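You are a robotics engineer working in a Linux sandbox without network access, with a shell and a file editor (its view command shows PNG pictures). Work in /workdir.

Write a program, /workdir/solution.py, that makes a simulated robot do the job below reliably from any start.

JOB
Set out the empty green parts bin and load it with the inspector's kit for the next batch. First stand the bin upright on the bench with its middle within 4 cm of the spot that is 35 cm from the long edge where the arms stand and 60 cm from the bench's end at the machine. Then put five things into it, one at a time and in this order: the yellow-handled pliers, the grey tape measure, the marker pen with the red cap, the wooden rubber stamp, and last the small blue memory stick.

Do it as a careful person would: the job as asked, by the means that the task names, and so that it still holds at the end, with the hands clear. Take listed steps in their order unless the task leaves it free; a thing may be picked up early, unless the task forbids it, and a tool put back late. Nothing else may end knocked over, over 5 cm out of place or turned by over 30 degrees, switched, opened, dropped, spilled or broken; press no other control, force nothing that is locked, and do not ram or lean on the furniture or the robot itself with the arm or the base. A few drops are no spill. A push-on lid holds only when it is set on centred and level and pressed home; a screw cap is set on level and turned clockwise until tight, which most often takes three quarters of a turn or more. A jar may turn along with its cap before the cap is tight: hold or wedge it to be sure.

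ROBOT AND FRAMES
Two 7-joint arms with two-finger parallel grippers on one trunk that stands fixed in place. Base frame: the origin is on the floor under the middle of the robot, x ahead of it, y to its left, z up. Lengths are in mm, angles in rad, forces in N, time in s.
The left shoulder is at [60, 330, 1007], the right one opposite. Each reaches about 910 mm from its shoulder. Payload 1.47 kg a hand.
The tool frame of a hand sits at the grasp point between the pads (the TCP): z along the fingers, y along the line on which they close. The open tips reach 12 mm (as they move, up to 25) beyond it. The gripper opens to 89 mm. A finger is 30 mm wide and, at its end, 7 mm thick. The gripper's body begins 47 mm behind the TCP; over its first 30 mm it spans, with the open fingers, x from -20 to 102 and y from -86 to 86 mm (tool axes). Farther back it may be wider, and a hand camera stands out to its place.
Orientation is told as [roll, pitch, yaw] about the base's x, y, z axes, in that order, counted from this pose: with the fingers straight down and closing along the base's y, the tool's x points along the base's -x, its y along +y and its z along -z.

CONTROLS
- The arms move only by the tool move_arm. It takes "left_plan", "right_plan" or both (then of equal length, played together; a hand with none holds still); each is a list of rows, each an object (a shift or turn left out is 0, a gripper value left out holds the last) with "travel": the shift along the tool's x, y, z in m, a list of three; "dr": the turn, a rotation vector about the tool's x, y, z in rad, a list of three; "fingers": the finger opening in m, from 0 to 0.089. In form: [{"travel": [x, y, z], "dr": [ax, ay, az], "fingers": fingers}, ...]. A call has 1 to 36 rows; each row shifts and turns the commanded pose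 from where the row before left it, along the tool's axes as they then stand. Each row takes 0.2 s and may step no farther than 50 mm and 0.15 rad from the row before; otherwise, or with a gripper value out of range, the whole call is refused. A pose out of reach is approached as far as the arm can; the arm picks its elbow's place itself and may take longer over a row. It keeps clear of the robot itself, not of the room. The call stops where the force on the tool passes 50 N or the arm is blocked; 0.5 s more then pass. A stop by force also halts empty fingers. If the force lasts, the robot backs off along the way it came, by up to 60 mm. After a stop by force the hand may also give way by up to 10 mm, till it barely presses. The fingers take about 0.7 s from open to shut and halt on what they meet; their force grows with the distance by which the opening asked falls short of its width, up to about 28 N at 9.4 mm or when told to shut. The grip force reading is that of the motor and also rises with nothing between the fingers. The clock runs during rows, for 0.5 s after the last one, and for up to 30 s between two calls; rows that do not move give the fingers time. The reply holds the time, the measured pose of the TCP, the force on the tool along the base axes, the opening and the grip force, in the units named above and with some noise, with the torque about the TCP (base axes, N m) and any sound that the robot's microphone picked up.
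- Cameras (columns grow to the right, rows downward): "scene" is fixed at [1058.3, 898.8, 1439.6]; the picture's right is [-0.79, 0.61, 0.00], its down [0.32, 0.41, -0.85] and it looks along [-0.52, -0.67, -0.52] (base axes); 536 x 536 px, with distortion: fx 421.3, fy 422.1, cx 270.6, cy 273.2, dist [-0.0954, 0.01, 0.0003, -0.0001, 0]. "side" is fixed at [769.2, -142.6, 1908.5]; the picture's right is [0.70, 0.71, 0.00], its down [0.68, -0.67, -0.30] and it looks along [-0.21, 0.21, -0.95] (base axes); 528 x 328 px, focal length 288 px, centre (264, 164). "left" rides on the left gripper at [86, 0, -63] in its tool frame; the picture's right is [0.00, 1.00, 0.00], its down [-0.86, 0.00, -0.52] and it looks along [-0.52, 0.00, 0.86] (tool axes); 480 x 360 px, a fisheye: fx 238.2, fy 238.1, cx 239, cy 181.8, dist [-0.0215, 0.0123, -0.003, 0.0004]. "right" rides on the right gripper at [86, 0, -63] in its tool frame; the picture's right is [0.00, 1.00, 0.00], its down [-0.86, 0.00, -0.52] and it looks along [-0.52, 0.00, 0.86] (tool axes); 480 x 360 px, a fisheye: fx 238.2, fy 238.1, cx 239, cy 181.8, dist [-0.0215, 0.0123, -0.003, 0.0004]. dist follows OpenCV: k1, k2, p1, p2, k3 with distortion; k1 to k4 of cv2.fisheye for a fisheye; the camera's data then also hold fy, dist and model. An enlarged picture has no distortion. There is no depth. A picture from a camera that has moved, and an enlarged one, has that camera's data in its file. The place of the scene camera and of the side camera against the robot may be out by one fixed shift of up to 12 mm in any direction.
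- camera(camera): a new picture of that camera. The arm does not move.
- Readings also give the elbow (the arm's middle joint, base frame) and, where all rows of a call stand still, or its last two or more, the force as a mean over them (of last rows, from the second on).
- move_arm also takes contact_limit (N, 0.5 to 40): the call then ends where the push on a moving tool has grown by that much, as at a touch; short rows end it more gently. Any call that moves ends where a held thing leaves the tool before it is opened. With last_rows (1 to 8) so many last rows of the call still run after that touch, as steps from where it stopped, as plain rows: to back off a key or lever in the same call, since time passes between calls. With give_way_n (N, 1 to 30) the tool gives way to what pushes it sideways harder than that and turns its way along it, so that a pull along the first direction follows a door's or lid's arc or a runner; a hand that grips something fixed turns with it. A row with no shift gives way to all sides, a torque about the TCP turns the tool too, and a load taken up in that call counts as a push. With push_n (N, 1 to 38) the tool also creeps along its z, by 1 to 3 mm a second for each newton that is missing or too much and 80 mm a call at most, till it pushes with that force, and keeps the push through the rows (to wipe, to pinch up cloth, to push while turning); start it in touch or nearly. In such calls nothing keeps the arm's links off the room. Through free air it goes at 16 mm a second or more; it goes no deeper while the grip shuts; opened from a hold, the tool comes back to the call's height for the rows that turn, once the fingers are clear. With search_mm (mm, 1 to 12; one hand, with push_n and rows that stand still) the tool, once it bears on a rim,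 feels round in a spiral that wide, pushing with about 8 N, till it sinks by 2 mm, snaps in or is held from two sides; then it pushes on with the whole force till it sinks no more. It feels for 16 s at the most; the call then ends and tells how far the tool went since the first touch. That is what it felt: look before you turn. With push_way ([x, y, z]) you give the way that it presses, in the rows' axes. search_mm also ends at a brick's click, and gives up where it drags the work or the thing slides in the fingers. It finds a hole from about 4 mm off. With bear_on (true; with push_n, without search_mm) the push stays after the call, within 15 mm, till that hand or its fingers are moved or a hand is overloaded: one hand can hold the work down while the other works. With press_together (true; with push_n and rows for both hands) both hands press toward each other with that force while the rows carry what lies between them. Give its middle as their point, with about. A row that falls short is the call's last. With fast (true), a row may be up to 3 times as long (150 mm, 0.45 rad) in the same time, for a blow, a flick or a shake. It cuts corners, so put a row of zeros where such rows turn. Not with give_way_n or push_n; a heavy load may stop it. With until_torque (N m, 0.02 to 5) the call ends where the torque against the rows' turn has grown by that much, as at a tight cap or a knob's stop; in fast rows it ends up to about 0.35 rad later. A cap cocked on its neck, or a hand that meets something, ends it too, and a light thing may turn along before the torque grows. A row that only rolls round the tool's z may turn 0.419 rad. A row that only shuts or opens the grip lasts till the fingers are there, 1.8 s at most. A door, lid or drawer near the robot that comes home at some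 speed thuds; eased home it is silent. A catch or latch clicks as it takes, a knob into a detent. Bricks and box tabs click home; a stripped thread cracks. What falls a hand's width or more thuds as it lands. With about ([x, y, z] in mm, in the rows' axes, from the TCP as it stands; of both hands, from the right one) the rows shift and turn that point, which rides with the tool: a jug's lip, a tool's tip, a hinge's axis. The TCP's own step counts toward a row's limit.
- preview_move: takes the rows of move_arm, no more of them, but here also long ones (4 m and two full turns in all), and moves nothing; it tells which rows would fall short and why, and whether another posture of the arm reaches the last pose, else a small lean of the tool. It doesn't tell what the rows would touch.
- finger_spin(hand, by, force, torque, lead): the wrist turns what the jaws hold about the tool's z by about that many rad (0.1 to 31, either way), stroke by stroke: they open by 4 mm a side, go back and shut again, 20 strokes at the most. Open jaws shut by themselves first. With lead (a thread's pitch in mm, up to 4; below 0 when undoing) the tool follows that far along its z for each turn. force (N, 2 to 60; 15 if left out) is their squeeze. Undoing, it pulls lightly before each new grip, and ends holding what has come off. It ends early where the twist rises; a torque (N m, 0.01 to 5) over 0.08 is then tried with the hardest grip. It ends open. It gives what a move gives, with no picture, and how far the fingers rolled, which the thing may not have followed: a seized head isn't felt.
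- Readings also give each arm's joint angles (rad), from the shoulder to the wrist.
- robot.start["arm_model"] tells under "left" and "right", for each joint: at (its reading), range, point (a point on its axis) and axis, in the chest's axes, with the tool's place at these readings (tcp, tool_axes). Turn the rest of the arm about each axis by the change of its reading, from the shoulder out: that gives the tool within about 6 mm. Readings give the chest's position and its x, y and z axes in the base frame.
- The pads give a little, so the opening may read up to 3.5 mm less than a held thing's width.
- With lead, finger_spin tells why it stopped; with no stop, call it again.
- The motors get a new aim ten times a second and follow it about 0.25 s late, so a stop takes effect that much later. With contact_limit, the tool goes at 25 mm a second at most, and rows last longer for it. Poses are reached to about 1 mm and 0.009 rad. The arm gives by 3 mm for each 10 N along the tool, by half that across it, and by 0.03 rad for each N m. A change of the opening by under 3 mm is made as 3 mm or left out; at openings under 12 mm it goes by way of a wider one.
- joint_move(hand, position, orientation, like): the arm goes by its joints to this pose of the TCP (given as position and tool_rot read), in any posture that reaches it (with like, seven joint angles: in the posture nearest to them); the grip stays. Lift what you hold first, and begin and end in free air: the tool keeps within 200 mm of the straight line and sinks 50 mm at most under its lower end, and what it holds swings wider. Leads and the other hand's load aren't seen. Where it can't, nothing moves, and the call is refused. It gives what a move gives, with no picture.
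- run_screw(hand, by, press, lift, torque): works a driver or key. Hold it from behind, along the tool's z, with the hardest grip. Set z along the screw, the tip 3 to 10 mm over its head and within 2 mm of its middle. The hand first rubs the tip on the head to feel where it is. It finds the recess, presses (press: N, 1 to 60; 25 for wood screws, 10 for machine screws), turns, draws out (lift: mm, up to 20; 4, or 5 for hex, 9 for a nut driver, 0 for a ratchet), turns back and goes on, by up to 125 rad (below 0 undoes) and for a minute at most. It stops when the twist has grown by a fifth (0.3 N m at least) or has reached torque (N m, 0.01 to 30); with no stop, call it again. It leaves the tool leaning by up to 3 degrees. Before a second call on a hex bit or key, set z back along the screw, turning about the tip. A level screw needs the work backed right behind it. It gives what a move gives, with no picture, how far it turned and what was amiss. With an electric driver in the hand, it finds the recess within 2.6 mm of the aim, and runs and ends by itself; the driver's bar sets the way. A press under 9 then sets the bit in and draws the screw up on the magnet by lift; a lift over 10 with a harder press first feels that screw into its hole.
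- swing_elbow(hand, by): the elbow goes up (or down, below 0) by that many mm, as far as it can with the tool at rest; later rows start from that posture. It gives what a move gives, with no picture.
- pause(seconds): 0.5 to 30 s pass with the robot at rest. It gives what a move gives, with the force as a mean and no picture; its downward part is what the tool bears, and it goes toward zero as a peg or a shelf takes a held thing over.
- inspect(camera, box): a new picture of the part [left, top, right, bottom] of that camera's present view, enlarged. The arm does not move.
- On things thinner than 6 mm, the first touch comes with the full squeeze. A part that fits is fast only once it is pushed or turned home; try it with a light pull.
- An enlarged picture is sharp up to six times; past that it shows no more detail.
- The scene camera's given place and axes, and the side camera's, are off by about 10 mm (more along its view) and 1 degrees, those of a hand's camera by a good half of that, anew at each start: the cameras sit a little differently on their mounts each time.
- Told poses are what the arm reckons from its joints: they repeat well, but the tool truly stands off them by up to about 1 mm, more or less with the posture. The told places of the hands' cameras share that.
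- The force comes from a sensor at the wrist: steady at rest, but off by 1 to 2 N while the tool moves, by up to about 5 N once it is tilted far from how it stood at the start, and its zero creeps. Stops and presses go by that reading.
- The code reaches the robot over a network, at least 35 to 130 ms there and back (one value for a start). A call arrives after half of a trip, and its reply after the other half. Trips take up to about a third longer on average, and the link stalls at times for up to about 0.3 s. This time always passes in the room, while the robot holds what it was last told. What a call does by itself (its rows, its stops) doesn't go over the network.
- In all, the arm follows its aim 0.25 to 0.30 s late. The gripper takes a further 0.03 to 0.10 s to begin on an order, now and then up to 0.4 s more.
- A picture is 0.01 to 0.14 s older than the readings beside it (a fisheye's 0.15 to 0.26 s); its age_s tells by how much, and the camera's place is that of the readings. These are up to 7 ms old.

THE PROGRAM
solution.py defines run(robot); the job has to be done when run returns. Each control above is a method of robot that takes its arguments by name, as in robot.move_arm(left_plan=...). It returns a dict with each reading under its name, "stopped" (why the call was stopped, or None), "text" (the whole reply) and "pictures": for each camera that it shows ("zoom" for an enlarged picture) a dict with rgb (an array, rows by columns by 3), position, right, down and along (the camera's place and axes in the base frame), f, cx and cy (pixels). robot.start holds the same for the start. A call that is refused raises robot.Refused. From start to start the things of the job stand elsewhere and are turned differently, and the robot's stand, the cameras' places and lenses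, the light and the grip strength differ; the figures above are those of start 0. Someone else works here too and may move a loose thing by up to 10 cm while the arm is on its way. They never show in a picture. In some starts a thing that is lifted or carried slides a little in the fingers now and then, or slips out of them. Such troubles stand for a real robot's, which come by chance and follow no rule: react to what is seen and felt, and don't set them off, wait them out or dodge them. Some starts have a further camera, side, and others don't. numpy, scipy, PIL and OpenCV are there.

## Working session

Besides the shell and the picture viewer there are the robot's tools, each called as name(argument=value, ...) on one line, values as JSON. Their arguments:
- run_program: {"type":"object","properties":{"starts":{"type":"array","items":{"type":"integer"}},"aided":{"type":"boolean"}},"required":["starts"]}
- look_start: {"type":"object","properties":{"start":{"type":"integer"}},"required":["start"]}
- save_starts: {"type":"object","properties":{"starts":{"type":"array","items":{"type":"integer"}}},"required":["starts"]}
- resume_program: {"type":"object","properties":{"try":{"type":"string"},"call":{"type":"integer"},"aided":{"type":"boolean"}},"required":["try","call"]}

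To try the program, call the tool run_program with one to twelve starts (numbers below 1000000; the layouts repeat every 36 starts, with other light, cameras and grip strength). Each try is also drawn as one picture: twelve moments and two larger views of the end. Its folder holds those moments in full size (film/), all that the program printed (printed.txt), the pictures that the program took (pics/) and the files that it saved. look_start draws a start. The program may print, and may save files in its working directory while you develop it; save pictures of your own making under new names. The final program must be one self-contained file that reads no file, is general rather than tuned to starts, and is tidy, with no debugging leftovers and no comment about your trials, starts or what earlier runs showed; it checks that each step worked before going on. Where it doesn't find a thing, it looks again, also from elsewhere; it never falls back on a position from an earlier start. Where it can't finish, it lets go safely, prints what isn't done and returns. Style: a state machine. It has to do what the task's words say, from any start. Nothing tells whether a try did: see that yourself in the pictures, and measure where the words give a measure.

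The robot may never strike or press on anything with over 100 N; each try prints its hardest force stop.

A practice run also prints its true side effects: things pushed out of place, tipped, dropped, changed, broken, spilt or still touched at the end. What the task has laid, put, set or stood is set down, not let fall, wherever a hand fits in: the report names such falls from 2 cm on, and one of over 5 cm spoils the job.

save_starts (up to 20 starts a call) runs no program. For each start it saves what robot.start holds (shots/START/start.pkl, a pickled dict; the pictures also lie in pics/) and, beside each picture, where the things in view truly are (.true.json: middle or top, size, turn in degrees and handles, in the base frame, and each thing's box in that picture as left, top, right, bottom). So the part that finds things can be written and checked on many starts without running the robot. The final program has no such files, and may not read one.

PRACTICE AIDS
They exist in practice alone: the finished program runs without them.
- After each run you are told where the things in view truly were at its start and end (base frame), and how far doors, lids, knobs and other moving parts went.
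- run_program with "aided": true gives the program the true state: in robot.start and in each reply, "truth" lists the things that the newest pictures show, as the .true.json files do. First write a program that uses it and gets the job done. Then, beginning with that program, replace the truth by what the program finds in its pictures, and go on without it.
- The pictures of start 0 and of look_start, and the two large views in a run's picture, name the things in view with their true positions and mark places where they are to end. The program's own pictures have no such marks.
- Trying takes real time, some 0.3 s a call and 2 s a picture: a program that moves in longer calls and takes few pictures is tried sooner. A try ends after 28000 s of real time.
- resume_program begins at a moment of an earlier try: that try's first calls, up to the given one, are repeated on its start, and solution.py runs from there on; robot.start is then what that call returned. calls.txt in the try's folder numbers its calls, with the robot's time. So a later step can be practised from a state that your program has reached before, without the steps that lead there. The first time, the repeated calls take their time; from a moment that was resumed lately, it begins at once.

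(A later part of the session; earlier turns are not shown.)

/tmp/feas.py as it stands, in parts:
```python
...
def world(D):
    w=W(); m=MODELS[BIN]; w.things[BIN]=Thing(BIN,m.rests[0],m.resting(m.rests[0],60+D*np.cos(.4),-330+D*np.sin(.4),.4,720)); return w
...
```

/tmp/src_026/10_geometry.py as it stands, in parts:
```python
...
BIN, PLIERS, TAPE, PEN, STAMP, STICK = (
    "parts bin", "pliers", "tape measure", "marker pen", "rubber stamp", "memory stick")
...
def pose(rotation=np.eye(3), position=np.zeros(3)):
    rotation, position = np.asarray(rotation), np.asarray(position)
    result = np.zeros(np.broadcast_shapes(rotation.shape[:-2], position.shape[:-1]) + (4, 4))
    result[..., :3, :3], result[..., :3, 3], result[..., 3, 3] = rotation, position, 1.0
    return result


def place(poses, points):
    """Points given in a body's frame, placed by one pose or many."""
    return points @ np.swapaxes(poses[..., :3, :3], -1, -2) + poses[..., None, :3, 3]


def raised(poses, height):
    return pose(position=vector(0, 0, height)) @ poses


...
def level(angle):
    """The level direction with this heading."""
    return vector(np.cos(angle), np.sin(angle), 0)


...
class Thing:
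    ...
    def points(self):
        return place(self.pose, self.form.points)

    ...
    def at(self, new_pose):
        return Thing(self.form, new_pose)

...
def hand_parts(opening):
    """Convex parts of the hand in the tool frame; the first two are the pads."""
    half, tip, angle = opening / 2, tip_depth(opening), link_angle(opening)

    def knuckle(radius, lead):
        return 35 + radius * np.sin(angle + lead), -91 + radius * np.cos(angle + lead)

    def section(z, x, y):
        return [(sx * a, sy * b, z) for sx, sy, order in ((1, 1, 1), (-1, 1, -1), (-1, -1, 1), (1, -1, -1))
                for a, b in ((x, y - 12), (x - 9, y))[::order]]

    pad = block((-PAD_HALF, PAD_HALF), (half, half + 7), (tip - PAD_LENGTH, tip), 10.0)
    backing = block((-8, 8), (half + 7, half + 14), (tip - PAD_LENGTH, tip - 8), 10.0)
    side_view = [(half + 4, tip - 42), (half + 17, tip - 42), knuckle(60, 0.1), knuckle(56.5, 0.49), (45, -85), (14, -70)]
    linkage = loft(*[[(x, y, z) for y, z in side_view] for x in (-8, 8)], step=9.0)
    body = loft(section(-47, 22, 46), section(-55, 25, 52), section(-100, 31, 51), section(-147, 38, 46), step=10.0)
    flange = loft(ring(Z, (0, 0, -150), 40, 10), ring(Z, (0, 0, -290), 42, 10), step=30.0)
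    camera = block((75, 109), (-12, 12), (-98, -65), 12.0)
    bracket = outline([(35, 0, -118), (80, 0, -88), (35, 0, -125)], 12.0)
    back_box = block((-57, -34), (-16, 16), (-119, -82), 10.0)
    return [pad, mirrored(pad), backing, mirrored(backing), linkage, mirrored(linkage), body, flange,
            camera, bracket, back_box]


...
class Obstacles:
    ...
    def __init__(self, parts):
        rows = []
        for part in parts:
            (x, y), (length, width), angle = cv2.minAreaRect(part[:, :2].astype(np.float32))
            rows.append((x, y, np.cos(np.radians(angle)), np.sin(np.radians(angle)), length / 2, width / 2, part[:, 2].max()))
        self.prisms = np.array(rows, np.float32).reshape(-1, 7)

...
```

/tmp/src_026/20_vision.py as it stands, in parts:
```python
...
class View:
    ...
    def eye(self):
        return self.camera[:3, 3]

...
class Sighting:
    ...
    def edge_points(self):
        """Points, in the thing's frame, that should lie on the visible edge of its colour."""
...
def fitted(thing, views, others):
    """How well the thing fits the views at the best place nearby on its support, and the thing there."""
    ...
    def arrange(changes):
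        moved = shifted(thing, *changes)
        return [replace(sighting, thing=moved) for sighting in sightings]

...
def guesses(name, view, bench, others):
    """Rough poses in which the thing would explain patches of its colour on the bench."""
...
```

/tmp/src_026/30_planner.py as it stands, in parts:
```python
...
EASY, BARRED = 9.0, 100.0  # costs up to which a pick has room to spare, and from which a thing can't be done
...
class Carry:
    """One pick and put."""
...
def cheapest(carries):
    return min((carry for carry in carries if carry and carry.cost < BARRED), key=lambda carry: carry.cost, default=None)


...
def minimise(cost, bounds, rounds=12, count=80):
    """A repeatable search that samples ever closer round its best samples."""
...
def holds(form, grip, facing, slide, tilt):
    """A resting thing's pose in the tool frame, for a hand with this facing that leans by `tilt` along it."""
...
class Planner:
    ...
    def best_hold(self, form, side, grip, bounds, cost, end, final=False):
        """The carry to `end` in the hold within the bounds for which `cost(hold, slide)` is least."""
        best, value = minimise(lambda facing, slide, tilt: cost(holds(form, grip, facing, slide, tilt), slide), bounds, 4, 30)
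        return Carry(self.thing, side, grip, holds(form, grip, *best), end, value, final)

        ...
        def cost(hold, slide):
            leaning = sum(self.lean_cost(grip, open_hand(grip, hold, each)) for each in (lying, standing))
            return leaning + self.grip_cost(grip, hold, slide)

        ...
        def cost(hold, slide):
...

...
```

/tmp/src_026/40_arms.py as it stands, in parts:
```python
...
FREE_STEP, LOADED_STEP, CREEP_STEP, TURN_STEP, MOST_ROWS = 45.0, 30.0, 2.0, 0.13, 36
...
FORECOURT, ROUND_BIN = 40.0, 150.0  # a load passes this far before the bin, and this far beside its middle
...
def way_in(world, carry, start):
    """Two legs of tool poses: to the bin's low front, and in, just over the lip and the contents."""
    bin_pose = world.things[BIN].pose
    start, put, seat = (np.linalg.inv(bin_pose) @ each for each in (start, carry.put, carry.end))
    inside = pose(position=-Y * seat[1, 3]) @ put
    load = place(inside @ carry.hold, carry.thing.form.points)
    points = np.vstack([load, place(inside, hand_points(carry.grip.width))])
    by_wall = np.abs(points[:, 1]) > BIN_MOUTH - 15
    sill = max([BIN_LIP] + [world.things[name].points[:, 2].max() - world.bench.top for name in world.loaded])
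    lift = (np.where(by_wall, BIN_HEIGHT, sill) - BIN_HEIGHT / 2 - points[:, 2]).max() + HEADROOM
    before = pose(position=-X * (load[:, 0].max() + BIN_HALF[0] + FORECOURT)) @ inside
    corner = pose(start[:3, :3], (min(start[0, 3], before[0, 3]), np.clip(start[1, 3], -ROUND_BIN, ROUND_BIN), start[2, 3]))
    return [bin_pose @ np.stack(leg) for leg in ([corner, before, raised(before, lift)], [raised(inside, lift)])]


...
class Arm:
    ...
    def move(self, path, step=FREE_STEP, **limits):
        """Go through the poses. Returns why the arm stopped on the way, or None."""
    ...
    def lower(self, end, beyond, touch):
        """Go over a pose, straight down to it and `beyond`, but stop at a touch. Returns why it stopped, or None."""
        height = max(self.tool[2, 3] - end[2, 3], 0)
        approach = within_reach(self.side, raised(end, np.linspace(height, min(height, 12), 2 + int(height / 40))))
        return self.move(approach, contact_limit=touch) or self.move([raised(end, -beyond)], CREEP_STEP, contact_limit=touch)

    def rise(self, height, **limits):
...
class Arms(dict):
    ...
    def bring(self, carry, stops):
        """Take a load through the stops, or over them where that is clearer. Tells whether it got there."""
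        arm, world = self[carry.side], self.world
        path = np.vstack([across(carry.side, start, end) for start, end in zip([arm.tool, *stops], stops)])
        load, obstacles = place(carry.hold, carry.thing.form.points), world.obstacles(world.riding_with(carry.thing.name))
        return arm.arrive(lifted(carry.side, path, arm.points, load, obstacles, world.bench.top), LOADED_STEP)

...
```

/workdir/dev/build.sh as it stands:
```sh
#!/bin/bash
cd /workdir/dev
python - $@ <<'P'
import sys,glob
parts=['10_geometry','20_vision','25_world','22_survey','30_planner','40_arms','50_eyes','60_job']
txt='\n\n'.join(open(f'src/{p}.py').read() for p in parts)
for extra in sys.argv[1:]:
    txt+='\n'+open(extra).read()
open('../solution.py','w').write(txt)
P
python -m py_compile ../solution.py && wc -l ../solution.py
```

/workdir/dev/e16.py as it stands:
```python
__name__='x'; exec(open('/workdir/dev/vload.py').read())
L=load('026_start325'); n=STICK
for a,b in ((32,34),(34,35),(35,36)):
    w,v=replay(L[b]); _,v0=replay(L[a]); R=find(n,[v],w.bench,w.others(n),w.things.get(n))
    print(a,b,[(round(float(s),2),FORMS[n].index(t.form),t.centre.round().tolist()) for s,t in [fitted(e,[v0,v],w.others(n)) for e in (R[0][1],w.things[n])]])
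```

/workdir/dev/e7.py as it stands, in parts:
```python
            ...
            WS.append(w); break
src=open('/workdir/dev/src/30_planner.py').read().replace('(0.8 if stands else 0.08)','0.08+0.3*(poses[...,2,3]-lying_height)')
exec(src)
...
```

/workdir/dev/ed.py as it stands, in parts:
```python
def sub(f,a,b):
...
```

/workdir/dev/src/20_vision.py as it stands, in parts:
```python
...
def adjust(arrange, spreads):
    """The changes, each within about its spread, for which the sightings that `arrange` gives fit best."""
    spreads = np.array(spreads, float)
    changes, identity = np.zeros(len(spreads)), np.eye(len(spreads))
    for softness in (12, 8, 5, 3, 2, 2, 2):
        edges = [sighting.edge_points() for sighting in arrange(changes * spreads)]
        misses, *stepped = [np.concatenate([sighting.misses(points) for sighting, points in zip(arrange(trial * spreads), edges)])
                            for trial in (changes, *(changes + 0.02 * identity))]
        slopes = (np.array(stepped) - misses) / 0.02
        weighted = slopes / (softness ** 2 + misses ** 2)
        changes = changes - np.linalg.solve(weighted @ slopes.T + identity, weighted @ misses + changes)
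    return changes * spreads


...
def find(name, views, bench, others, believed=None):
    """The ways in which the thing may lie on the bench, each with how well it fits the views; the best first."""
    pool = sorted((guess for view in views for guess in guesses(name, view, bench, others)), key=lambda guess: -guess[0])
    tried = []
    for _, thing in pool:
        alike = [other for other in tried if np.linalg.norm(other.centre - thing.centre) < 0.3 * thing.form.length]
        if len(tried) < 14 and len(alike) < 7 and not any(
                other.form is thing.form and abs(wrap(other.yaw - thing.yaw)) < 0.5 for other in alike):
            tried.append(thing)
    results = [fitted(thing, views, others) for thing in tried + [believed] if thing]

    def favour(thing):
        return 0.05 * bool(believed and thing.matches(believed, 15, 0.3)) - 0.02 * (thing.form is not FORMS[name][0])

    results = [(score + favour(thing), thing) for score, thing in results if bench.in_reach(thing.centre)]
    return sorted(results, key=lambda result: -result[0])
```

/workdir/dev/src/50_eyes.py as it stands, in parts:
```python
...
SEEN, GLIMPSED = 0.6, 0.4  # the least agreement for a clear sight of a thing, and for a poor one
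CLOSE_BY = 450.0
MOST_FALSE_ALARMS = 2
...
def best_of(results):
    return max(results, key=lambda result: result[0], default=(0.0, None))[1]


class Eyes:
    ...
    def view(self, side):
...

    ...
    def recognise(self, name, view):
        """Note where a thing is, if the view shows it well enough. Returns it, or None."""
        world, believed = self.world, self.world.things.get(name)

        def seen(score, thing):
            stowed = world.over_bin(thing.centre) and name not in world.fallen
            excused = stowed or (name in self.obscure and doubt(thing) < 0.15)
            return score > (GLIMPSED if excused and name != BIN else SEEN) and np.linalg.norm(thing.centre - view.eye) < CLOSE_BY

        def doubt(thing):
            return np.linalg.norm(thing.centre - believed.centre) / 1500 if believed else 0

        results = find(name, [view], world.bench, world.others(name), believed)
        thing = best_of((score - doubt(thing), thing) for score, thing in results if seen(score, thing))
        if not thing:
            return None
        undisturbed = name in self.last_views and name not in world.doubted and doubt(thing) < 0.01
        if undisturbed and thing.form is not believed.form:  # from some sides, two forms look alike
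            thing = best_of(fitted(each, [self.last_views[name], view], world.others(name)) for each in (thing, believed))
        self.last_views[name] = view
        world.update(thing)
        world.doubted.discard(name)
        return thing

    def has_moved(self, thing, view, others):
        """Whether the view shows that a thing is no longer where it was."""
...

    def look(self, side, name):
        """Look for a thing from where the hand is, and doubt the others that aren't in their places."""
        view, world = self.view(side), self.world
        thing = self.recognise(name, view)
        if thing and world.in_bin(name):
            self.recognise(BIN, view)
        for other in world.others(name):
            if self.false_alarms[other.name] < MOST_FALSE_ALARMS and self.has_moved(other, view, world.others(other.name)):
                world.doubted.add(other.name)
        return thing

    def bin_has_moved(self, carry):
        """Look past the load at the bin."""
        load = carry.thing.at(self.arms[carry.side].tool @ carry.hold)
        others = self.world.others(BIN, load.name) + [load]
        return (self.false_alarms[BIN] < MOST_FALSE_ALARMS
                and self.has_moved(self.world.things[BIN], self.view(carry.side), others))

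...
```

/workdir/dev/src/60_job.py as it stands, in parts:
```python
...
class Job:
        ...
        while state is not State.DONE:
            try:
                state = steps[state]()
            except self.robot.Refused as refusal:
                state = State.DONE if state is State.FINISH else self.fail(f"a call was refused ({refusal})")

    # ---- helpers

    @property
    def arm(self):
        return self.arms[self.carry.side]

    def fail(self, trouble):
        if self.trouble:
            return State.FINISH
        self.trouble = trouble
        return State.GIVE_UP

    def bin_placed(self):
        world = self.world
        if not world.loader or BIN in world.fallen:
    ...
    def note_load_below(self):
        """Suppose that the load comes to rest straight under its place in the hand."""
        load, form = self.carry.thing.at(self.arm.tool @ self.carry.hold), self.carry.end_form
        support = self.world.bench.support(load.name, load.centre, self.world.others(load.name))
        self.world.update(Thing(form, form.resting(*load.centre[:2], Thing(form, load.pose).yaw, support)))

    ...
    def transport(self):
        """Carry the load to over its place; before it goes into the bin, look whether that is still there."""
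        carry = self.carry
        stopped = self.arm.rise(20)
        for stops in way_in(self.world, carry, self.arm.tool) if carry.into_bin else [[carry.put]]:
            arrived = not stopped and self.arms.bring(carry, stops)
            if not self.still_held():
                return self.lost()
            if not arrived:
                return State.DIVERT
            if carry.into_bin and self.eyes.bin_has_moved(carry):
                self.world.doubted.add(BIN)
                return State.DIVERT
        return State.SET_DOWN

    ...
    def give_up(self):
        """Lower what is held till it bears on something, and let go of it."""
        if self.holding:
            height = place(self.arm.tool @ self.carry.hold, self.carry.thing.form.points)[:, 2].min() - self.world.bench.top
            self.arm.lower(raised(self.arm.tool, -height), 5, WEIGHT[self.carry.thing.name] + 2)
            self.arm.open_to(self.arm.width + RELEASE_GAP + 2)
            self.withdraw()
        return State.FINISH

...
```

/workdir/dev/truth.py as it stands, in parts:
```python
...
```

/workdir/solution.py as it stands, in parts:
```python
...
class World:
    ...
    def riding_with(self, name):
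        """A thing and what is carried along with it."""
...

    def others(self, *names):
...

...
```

```bash
cd /workdir/dev; python - <<'E'
from ed import sub
sub('src/10_geometry.py','''    side_view = [(half + 4, tip - 42), (half + 17, tip - 42), knuckle(60, 0.1), knuckle(56.5, 0.49), (45, -85), (14, -70)]
''','''    side_view = [(half + 4, tip - 42), (half + 17, tip - 42), knuckle(60, 0.1), knuckle(56.5, 0.49),
                 (45, -85), (14, -70)]
''')
sub('src/10_geometry.py','''            (x, y), (length, width), angle = cv2.minAreaRect(part[:, :2].astype(np.float32))
            rows.append((x, y, np.cos(np.radians(angle)), np.sin(np.radians(angle)), length / 2, width / 2, part[:, 2].max()))
''','''            middle, (length, width), degrees = cv2.minAreaRect(part[:, :2].astype(np.float32))
            rows.append((*middle, *level(np.radians(degrees))[:2], length / 2, width / 2, part[:, 2].max()))
''')
sub('src/20_vision.py','''    changes, identity = np.zeros(len(spreads)), np.eye(len(spreads))
    for softness in (12, 8, 5, 3, 2, 2, 2):
        edges = [sighting.edge_points() for sighting in arrange(changes * spreads)]
        misses, *stepped = [np.concatenate([sighting.misses(points) for sighting, points in zip(arrange(trial * spreads), edges)])
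                            for trial in (changes, *(changes + 0.02 * identity))]
        slopes = (np.array(stepped) - misses) / 0.02
''','''    changes, identity = np.zeros(len(spreads)), np.eye(len(spreads))

    def misses_with(trial):
        return np.concatenate([sighting.misses(points) for sighting, points in zip(arrange(trial * spreads), edges)])

    for softness in (12, 8, 5, 3, 2, 2, 2):
        edges = [sighting.edge_points() for sighting in arrange(changes * spreads)]
        misses = misses_with(changes)
        slopes = np.array([misses_with(changes + 0.02 * step) - misses for step in identity]) / 0.02
''')
sub('src/20_vision.py','''    pool = sorted((guess for view in views for guess in guesses(name, view, bench, others)), key=lambda guess: -guess[0])
    tried = []
    for _, thing in pool:
''','''    pool, tried = [guess for view in views for guess in guesses(name, view, bench, others)], []
    for _, thing in sorted(pool, key=lambda guess: -guess[0]):
''')
sub('src/30_planner.py','''    return min((carry for carry in carries if carry and carry.cost < BARRED), key=lambda carry: carry.cost, default=None)
''','''    possible = [carry for carry in carries if carry and carry.cost < BARRED]
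    return min(possible, key=lambda carry: carry.cost, default=None)
''')
sub('src/30_planner.py','''        best, value = minimise(lambda facing, slide, tilt: cost(holds(form, grip, facing, slide, tilt), slide), bounds, 4, 30)
        return Carry(''','''        def hold_cost(facing, slide, tilt):
            return cost(holds(form, grip, facing, slide, tilt), slide)

        best, value = minimise(hold_cost, bounds, 4, 30)
        return Carry(''')
sub('src/40_arms.py','''    corner = pose(start[:3, :3], (min(start[0, 3], before[0, 3]), np.clip(start[1, 3], -ROUND_BIN, ROUND_BIN), start[2, 3]))
''','''    x, y, z = start[:3, 3]
    corner = pose(start[:3, :3], (min(x, before[0, 3]), np.clip(y, -ROUND_BIN, ROUND_BIN), z))
''')
sub('src/40_arms.py','''        return self.move(approach, contact_limit=touch) or self.move([raised(end, -beyond)], CREEP_STEP, contact_limit=touch)
''','''        return (self.move(approach, contact_limit=touch)
                or self.move([raised(end, -beyond)], CREEP_STEP, contact_limit=touch))
''')
sub('src/40_arms.py','''        load, obstacles = place(carry.hold, carry.thing.form.points), world.obstacles(world.riding_with(carry.thing.name))
''','''        load = place(carry.hold, carry.thing.form.points)
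        obstacles = world.obstacles(without=world.riding_with(carry.thing.name))
''')
sub('src/50_eyes.py','''            return score > (GLIMPSED if excused and name != BIN else SEEN) and np.linalg.norm(thing.centre - view.eye) < CLOSE_BY
''','''            least = GLIMPSED if excused and name != BIN else SEEN
            return score > least and np.linalg.norm(thing.centre - view.eye) < CLOSE_BY
''')
sub('src/50_eyes.py','''            thing = best_of(fitted(each, [self.last_views[name], view], world.others(name)) for each in (thing, believed))
''','''            both_views = [self.last_views[name], view]
            thing = best_of(fitted(each, both_views, world.others(name)) for each in (thing, believed))
''')
sub('src/50_eyes.py','''            if self.false_alarms[other.name] < MOST_FALSE_ALARMS and self.has_moved(other, view, world.others(other.name)):
''','''            watched = self.false_alarms[other.name] < MOST_FALSE_ALARMS
            if watched and self.has_moved(other, view, world.others(other.name)):
''')
sub('src/60_job.py','''            height = place(self.arm.tool @ self.carry.hold, self.carry.thing.form.points)[:, 2].min() - self.world.bench.top
''','''            height = self.load.points[:, 2].min() - self.world.bench.top
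''')
sub('src/60_job.py','''        load, form = self.carry.thing.at(self.arm.tool @ self.carry.hold), self.carry.end_form
''','''        load, form = self.load, self.carry.end_form
''')
sub('src/60_job.py','''    def fail(self, trouble):''','''    @property
    def load(self):
        return self.carry.thing.at(self.arm.tool @ self.carry.hold)

    def fail(self, trouble):''')
sub('src/60_job.py','self.eyes.bin_has_moved(carry)','self.eyes.bin_has_moved(carry.side, self.load)')
sub('src/50_eyes.py','''    def bin_has_moved(self, carry):
        """Look past the load at the bin."""
        load = carry.thing.at(self.arms[carry.side].tool @ carry.hold)
''','''    def bin_has_moved(self, side, load):
        """Look past the load at the bin."""
''')
sub('src/50_eyes.py','self.view(carry.side), others))','self.view(side), others))')
E
./build.sh; awk 'length>120{print FILENAME": "FNR}' ../solution.py; OMP_NUM_THREADS=1 python e16.py; ./build.sh truth.py trace.py; grep -c "slipped" ../runs/02[456]*/trace.txt | grep -v ":0"
```

```text
1930 ../solution.py
32 34 [(0.72, 1, [769.0, -204.0, 729.0]), (0.81, 0, [769.0, -202.0, 725.0])]
34 35 [(0.77, 0, [767.0, -202.0, 725.0]), (0.71, 1, [768.0, -203.0, 729.0])]
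35 36 [(0.71, 1, [768.0, -203.0, 729.0]), (0.76, 0, [767.0, -202.0, 725.0])]
2049 ../solution.py
../runs/024_start305/trace.txt:3
../runs/024_start307/trace.txt:3
../runs/024_start309/trace.txt:1
../runs/024_start311/trace.txt:2
../runs/025_start315/trace.txt:2
../runs/025_start316/trace.txt:2
../runs/025_start317/trace.txt:2
../runs/025_start320/trace.txt:1
../runs/025_start322/trace.txt:2
../runs/026_start325/trace.txt:1
../runs/026_start328/trace.txt:3
../runs/026_start331/trace.txt:1
../runs/026_start335/trace.txt:5
```

```bash
cd /workdir/dev; ./build.sh; grep -c truth ../solution.py
```

```text
1930 ../solution.py
0
```

run_program(starts=[400,401,402,403,404,405,406,407,408,409,410,411])

```text
start 400: the program ran to its end; ended at 360 s after 187 calls; force stops 0; side effects: none; picture: runs/027_start400/film.png
truly, at the start (base frame, mm): parts bin middle [764.0, 53.0, 782.0], turned -8.0 degrees; robot bench top [1000.0, 35.0, 720.0], turned 180.0 degrees; pliers middle [560.0, -149.0, 728.0], turned 152.0 degrees; tape measure middle [803.0, -318.0, 753.0], turned 6.0 degrees; marker pen middle [654.0, -376.0, 729.0], turned 27.0 degrees; rubber stamp middle [571.0, 39.0, 759.0], turned 163.0 degrees; memory stick middle [691.0, -221.0, 724.0], turned -133.0 degrees
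truly, at the end (base frame, mm): parts bin middle [832.0, -52.0, 782.0], turned -76.0 degrees; robot bench top [1000.0, 35.0, 720.0], turned 180.0 degrees; pliers middle [851.0, -33.0, 732.0], turned 160.0 degrees; tape measure middle [773.0, -94.0, 757.0], turned -28.0 degrees; marker pen middle [851.0, -34.0, 748.0], turned 50.0 degrees; rubber stamp middle [761.0, -46.0, 763.0], turned 153.0 degrees; memory stick middle [817.0, -41.0, 745.0], turned -120.0 degrees
The bin stands on its spot, with the kit in it.

start 401: the program ran to its end; ended at 504 s after 256 calls; force stops 0; side effects: none; picture: runs/027_start401/film.png
truly, at the start (base frame, mm): parts bin middle [750.0, 235.0, 782.0], turned -90.0 degrees; robot bench top [1000.0, 35.0, 720.0], turned 180.0 degrees; pliers middle [534.0, -174.0, 728.0], turned -104.0 degrees; tape measure middle [834.0, -244.0, 753.0], turned 65.0 degrees; marker pen middle [596.0, -295.0, 729.0], turned 8.0 degrees; rubber stamp middle [569.0, -12.0, 759.0], turned -160.0 degrees; memory stick middle [640.0, -225.0, 724.0], turned -95.0 degrees
truly, at the end (base frame, mm): parts bin middle [831.0, -57.0, 782.0], turned -76.0 degrees; robot bench top [1000.0, 35.0, 720.0], turned 180.0 degrees; pliers middle [853.0, -38.0, 732.0], turned 161.0 degrees; tape measure middle [772.0, -98.0, 757.0], turned -28.0 degrees; marker pen middle [843.0, -41.0, 747.0], turned -131.0 degrees; rubber stamp middle [761.0, -50.0, 763.0], turned 152.0 degrees; memory stick middle [815.0, -45.0, 745.0], turned -125.0 degrees
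The parts bin slipped out of the fingers.
The bin stands on its spot, with the kit in it.

start 402: the program ran to its end; ended at 607 s after 322 calls; force stops 0; side effects: none; picture: runs/027_start402/film.png
truly, at the start (base frame, mm): parts bin middle [750.0, 285.0, 782.0], turned -90.0 degrees; robot bench top [1000.0, 85.0, 720.0], turned 180.0 degrees; pliers middle [660.0, 25.0, 728.0], turned -113.0 degrees; tape measure middle [838.0, -218.0, 753.0], turned -137.0 degrees; marker pen middle [591.0, -298.0, 729.0], turned 7.0 degrees; rubber stamp middle [531.0, 59.0, 759.0], turned -73.0 degrees; memory stick middle [674.0, -200.0, 724.0], turned -81.0 degrees
truly, at the end (base frame, mm): parts bin middle [816.0, -11.0, 782.0], turned -73.0 degrees; robot bench top [1000.0, 85.0, 720.0], turned 180.0 degrees; pliers middle [834.0, 8.0, 732.0], turned 165.0 degrees; tape measure middle [760.0, -56.0, 757.0], turned 155.0 degrees; marker pen middle [834.0, 8.0, 747.0], turned 54.0 degrees; rubber stamp middle [744.0, -9.0, 763.0], turned -23.0 degrees; memory stick middle [807.0, -5.0, 745.0], turned -121.0 degrees
The parts bin slipped out of the fingers.
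The rubber stamp slipped out of the fingers.
The rubber stamp slipped out of the fingers.
The memory stick slipped out of the fingers.
The bin stands on its spot, with the kit in it.

start 403: the program ran to its end; ended at 429 s after 214 calls; force stops 0; side effects: none; picture: runs/027_start403/film.png
truly, at the start (base frame, mm): parts bin middle [770.0, 169.0, 782.0], turned -69.0 degrees; robot bench top [1000.0, 85.0, 720.0], turned 180.0 degrees; pliers middle [562.0, -131.0, 728.0], turned -65.0 degrees; tape measure middle [808.0, -285.0, 753.0], turned 118.0 degrees; marker pen middle [640.0, -338.0, 729.0], turned 145.0 degrees; rubber stamp middle [544.0, 61.0, 759.0], turned 107.0 degrees; memory stick middle [785.0, -187.0, 724.0], turned 37.0 degrees
truly, at the end (base frame, mm): parts bin middle [814.0, -14.0, 782.0], turned -73.0 degrees; robot bench top [1000.0, 85.0, 720.0], turned 180.0 degrees; pliers middle [834.0, 8.0, 732.0], turned 164.0 degrees; tape measure middle [758.0, -60.0, 757.0], turned 155.0 degrees; marker pen middle [824.0, 3.0, 747.0], turned -125.0 degrees; rubber stamp middle [744.0, -13.0, 763.0], turned 155.0 degrees; memory stick middle [806.0, 8.0, 745.0], turned 60.0 degrees
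The bin stands on its spot, with the kit in it.

start 404: the program ran to its end; ended at 451 s after 235 calls; force stops 0; side effects: none; picture: runs/027_start404/film.png
truly, at the start (base frame, mm): parts bin middle [751.0, 264.0, 782.0], turned 179.0 degrees; robot bench top [1000.0, 135.0, 720.0], turned -180.0 degrees; pliers middle [535.0, -60.0, 728.0], turned -96.0 degrees; tape measure middle [823.0, -231.0, 753.0], turned 106.0 degrees; marker pen middle [648.0, -292.0, 729.0], turned 91.0 degrees; rubber stamp middle [625.0, 74.0, 759.0], turned 118.0 degrees; memory stick middle [762.0, -119.0, 724.0], turned 122.0 degrees
truly, at the end (base frame, mm): parts bin middle [814.0, 39.0, 782.0], turned -70.0 degrees; robot bench top [1000.0, 135.0, 720.0], turned -180.0 degrees; pliers middle [834.0, 63.0, 732.0], turned 167.0 degrees; tape measure middle [760.0, -8.0, 757.0], turned 158.0 degrees; marker pen middle [834.0, 56.0, 747.0], turned 55.0 degrees; rubber stamp middle [743.0, 40.0, 763.0], turned 159.0 degrees; memory stick middle [805.0, 45.0, 745.0], turned -122.0 degrees
The bin stands on its spot, with the kit in it.

start 405: the program ran to its end; ended at 503 s after 255 calls; force stops 0; side effects: none; picture: runs/027_start405/film.png
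truly, at the start (base frame, mm): parts bin middle [766.0, 262.0, 782.0], turned 101.0 degrees; robot bench top [1000.0, 85.0, 720.0], turned -180.0 degrees; pliers middle [535.0, -80.0, 728.0], turned -122.0 degrees; tape measure middle [769.0, -268.0, 753.0], turned 3.0 degrees; marker pen middle [629.0, -306.0, 729.0], turned 155.0 degrees; rubber stamp middle [545.0, 112.0, 759.0], turned -26.0 degrees; memory stick middle [692.0, -190.0, 724.0], turned -128.0 degrees
truly, at the end (base frame, mm): parts bin middle [818.0, -10.0, 782.0], turned -73.0 degrees; robot bench top [1000.0, 85.0, 720.0], turned -180.0 degrees; pliers middle [838.0, 9.0, 732.0], turned 163.0 degrees; tape measure middle [763.0, -56.0, 757.0], turned -25.0 degrees; marker pen middle [829.0, 6.0, 749.0], turned -128.0 degrees; rubber stamp middle [747.0, -7.0, 763.0], turned -25.0 degrees; memory stick middle [803.0, 1.0, 745.0], turned -122.0 degrees
The bin stands on its spot, with the kit in it.

start 406: the program ran to its end; ended at 438 s after 208 calls; force stops 0; side effects: none; picture: runs/027_start406/film.png
truly, at the start (base frame, mm): parts bin middle [780.0, 291.0, 782.0], turned -94.0 degrees; robot bench top [1000.0, 85.0, 720.0], turned 180.0 degrees; pliers middle [571.0, -101.0, 728.0], turned -57.0 degrees; tape measure middle [841.0, -237.0, 753.0], turned 18.0 degrees; marker pen middle [667.0, -344.0, 729.0], turned -54.0 degrees; rubber stamp middle [582.0, 93.0, 759.0], turned -133.0 degrees; memory stick middle [740.0, -165.0, 724.0], turned -66.0 degrees
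truly, at the end (base frame, mm): parts bin middle [816.0, -8.0, 782.0], turned -73.0 degrees; robot bench top [1000.0, 85.0, 720.0], turned 180.0 degrees; pliers middle [834.0, 11.0, 732.0], turned 164.0 degrees; tape measure middle [759.0, -53.0, 757.0], turned -25.0 degrees; marker pen middle [840.0, 1.0, 746.0], turned 53.0 degrees; rubber stamp middle [747.0, -7.0, 763.0], turned -24.0 degrees; memory stick middle [813.0, 7.0, 743.0], turned 57.0 degrees
The bin stands on its spot, with the kit in it.

start 407: the program ran to its end; ended at 384 s after 191 calls; force stops 0; side effects: none; picture: runs/027_start407/film.png
truly, at the start (base frame, mm): parts bin middle [764.0, 121.0, 782.0], turned -46.0 degrees; robot bench top [1000.0, 85.0, 720.0], turned 180.0 degrees; pliers middle [563.0, -140.0, 728.0], turned 97.0 degrees; tape measure middle [823.0, -262.0, 753.0], turned 157.0 degrees; marker pen middle [600.0, -325.0, 729.0], turned 61.0 degrees; rubber stamp middle [544.0, 65.0, 759.0], turned -45.0 degrees; memory stick middle [708.0, -220.0, 724.0], turned -83.0 degrees
truly, at the end (base frame, mm): parts bin middle [815.0, -12.0, 782.0], turned -73.0 degrees; robot bench top [1000.0, 85.0, 720.0], turned 180.0 degrees; pliers middle [834.0, 11.0, 732.0], turned 164.0 degrees; tape measure middle [759.0, -56.0, 757.0], turned 155.0 degrees; marker pen middle [834.0, 3.0, 748.0], turned 59.0 degrees; rubber stamp middle [746.0, -8.0, 763.0], turned -23.0 degrees; memory stick middle [805.0, -5.0, 742.0], turned -120.0 degrees
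The bin stands on its spot, with the kit in it.

start 408: the program ran to its end; ended at 473 s after 236 calls; force stops 0; side effects: none; picture: runs/027_start408/film.png
truly, at the start (base frame, mm): parts bin middle [750.0, 235.0, 782.0], turned -90.0 degrees; robot bench top [1000.0, 35.0, 720.0], turned 180.0 degrees; pliers middle [632.0, -131.0, 728.0], turned 93.0 degrees; tape measure middle [809.0, -237.0, 753.0], turned 78.0 degrees; marker pen middle [630.0, -305.0, 729.0], turned 122.0 degrees; rubber stamp middle [561.0, 23.0, 759.0], turned 133.0 degrees; memory stick middle [743.0, -210.0, 724.0], turned -173.0 degrees
truly, at the end (base frame, mm): parts bin middle [832.0, -53.0, 782.0], turned -76.0 degrees; robot bench top [1000.0, 35.0, 720.0], turned 180.0 degrees; pliers middle [853.0, -36.0, 732.0], turned 160.0 degrees; tape measure middle [774.0, -94.0, 757.0], turned -28.0 degrees; marker pen middle [848.0, -35.0, 748.0], turned -129.0 degrees; rubber stamp middle [763.0, -46.0, 763.0], turned 151.0 degrees; memory stick middle [821.0, -40.0, 745.0], turned -122.0 degrees
The bin stands on its spot, with the kit in it.

start 409: the program ran to its end; ended at 430 s after 214 calls; force stops 0; side effects: none; picture: runs/027_start409/film.png
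truly, at the start (base frame, mm): parts bin middle [783.0, 205.0, 782.0], turned 160.0 degrees; robot bench top [1000.0, 35.0, 720.0], turned 180.0 degrees; pliers middle [599.0, -149.0, 728.0], turned 76.0 degrees; tape measure middle [761.0, -351.0, 753.0], turned -126.0 degrees; marker pen middle [625.0, -403.0, 729.0], turned -64.0 degrees; rubber stamp middle [561.0, 54.0, 759.0], turned 78.0 degrees; memory stick middle [688.0, -227.0, 724.0], turned -149.0 degrees
truly, at the end (base frame, mm): parts bin middle [831.0, -53.0, 782.0], turned -76.0 degrees; robot bench top [1000.0, 35.0, 720.0], turned 180.0 degrees; pliers middle [853.0, -36.0, 732.0], turned 161.0 degrees; tape measure middle [772.0, -95.0, 757.0], turned 152.0 degrees; marker pen middle [850.0, -38.0, 748.0], turned 48.0 degrees; rubber stamp middle [759.0, -44.0, 763.0], turned 155.0 degrees; memory stick middle [818.0, -41.0, 745.0], turned -124.0 degrees
The bin stands on its spot, with the kit in it.

start 410: the program ran to its end; ended at 596 s after 305 calls; force stops 0; side effects: none; picture: runs/027_start410/film.png
truly, at the start (base frame, mm): parts bin middle [796.0, 373.0, 782.0], turned 1.0 degrees; robot bench top [1000.0, 135.0, 720.0], turned 180.0 degrees; pliers middle [577.0, -29.0, 728.0], turned 36.0 degrees; tape measure middle [908.0, -160.0, 753.0], turned 50.0 degrees; marker pen middle [653.0, -199.0, 729.0], turned 144.0 degrees; rubber stamp middle [633.0, 149.0, 759.0], turned -177.0 degrees; memory stick middle [776.0, -103.0, 724.0], turned -27.0 degrees
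truly, at the end (base frame, mm): parts bin middle [816.0, 38.0, 782.0], turned -70.0 degrees; robot bench top [1000.0, 135.0, 720.0], turned 180.0 degrees; pliers middle [833.0, 61.0, 732.0], turned 166.0 degrees; tape measure middle [763.0, -10.0, 757.0], turned -21.0 degrees; marker pen middle [829.0, 61.0, 747.0], turned -127.0 degrees; rubber stamp middle [746.0, 40.0, 763.0], turned 160.0 degrees; memory stick middle [807.0, 60.0, 745.0], turned 56.0 degrees
The bin stands on its spot, with the kit in it.

start 411: the program ran to its end; ended at 524 s after 255 calls; force stops 0; side effects: none; picture: runs/027_start411/film.png
truly, at the start (base frame, mm): parts bin middle [764.0, 275.0, 782.0], turned 3.0 degrees; robot bench top [1000.0, 85.0, 720.0], turned 180.0 degrees; pliers middle [680.0, 21.0, 728.0], turned -91.0 degrees; tape measure middle [854.0, -209.0, 753.0], turned -69.0 degrees; marker pen middle [676.0, -300.0, 729.0], turned 150.0 degrees; rubber stamp middle [539.0, 62.0, 759.0], turned 85.0 degrees; memory stick middle [707.0, -162.0, 724.0], turned 24.0 degrees
truly, at the end (base frame, mm): parts bin middle [816.0, -12.0, 782.0], turned -73.0 degrees; robot bench top [1000.0, 85.0, 720.0], turned 180.0 degrees; pliers middle [835.0, 9.0, 732.0], turned 164.0 degrees; tape measure middle [760.0, -57.0, 757.0], turned 155.0 degrees; marker pen middle [826.0, 8.0, 747.0], turned -128.0 degrees; rubber stamp middle [745.0, -9.0, 763.0], turned 157.0 degrees; memory stick middle [808.0, 12.0, 745.0], turned 55.0 degrees
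The bin stands on its spot, with the kit in it.
```

View /workdir/runs/027_start402/film.png

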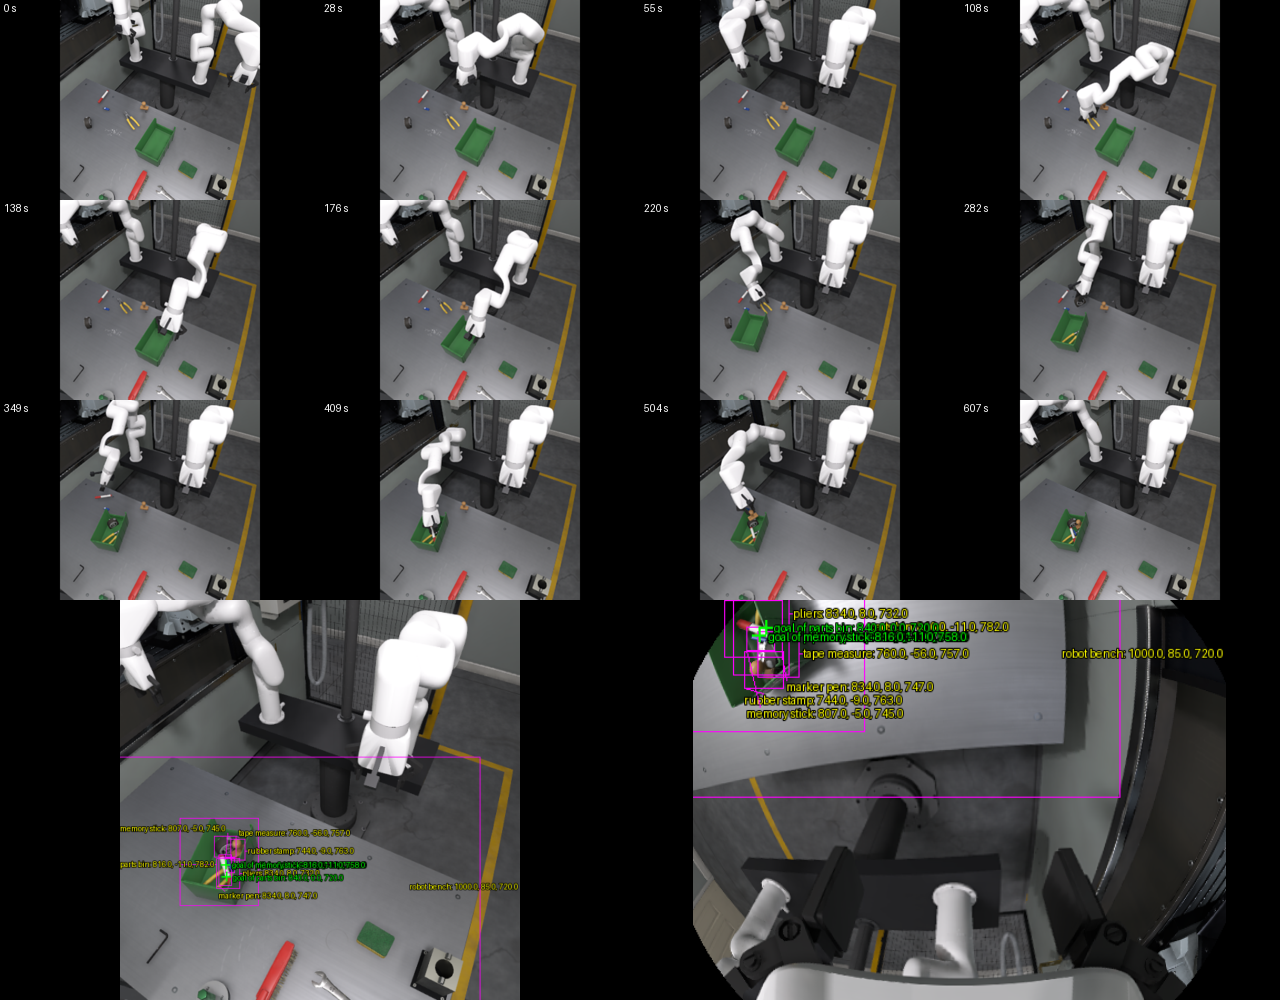

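```bash
cd /workdir; cp solution.py /tmp/final_027.py; cp -r dev/src /tmp/src_027; ls runs/027_start402; cat runs/027_start402/printed.txt; cat runs/027_start402/calls.txt | sed -n 1,12p
```

```text
calls.txt
film
film.png
pics
printed.txt
solution.py
The parts bin slipped out of the fingers.
The rubber stamp slipped out of the fingers.
The rubber stamp slipped out of the fingers.
The memory stick slipped out of the fingers.
The bin stands on its spot, with the kit in it.
1 3.5 s joint_move
2 7.0 s joint_move
3 11.0 s move_arm
4 11.8 s move_arm
5 12.9 s pause
6 13.0 s camera
7 17.0 s move_arm
8 17.8 s move_arm
9 18.9 s pause
10 19.0 s camera
11 21.6 s move_arm
12 22.6 s pause
```

```bash
cd /workdir/dev; ./build.sh truth.py trace.py
```

```text
2049 ../solution.py
```

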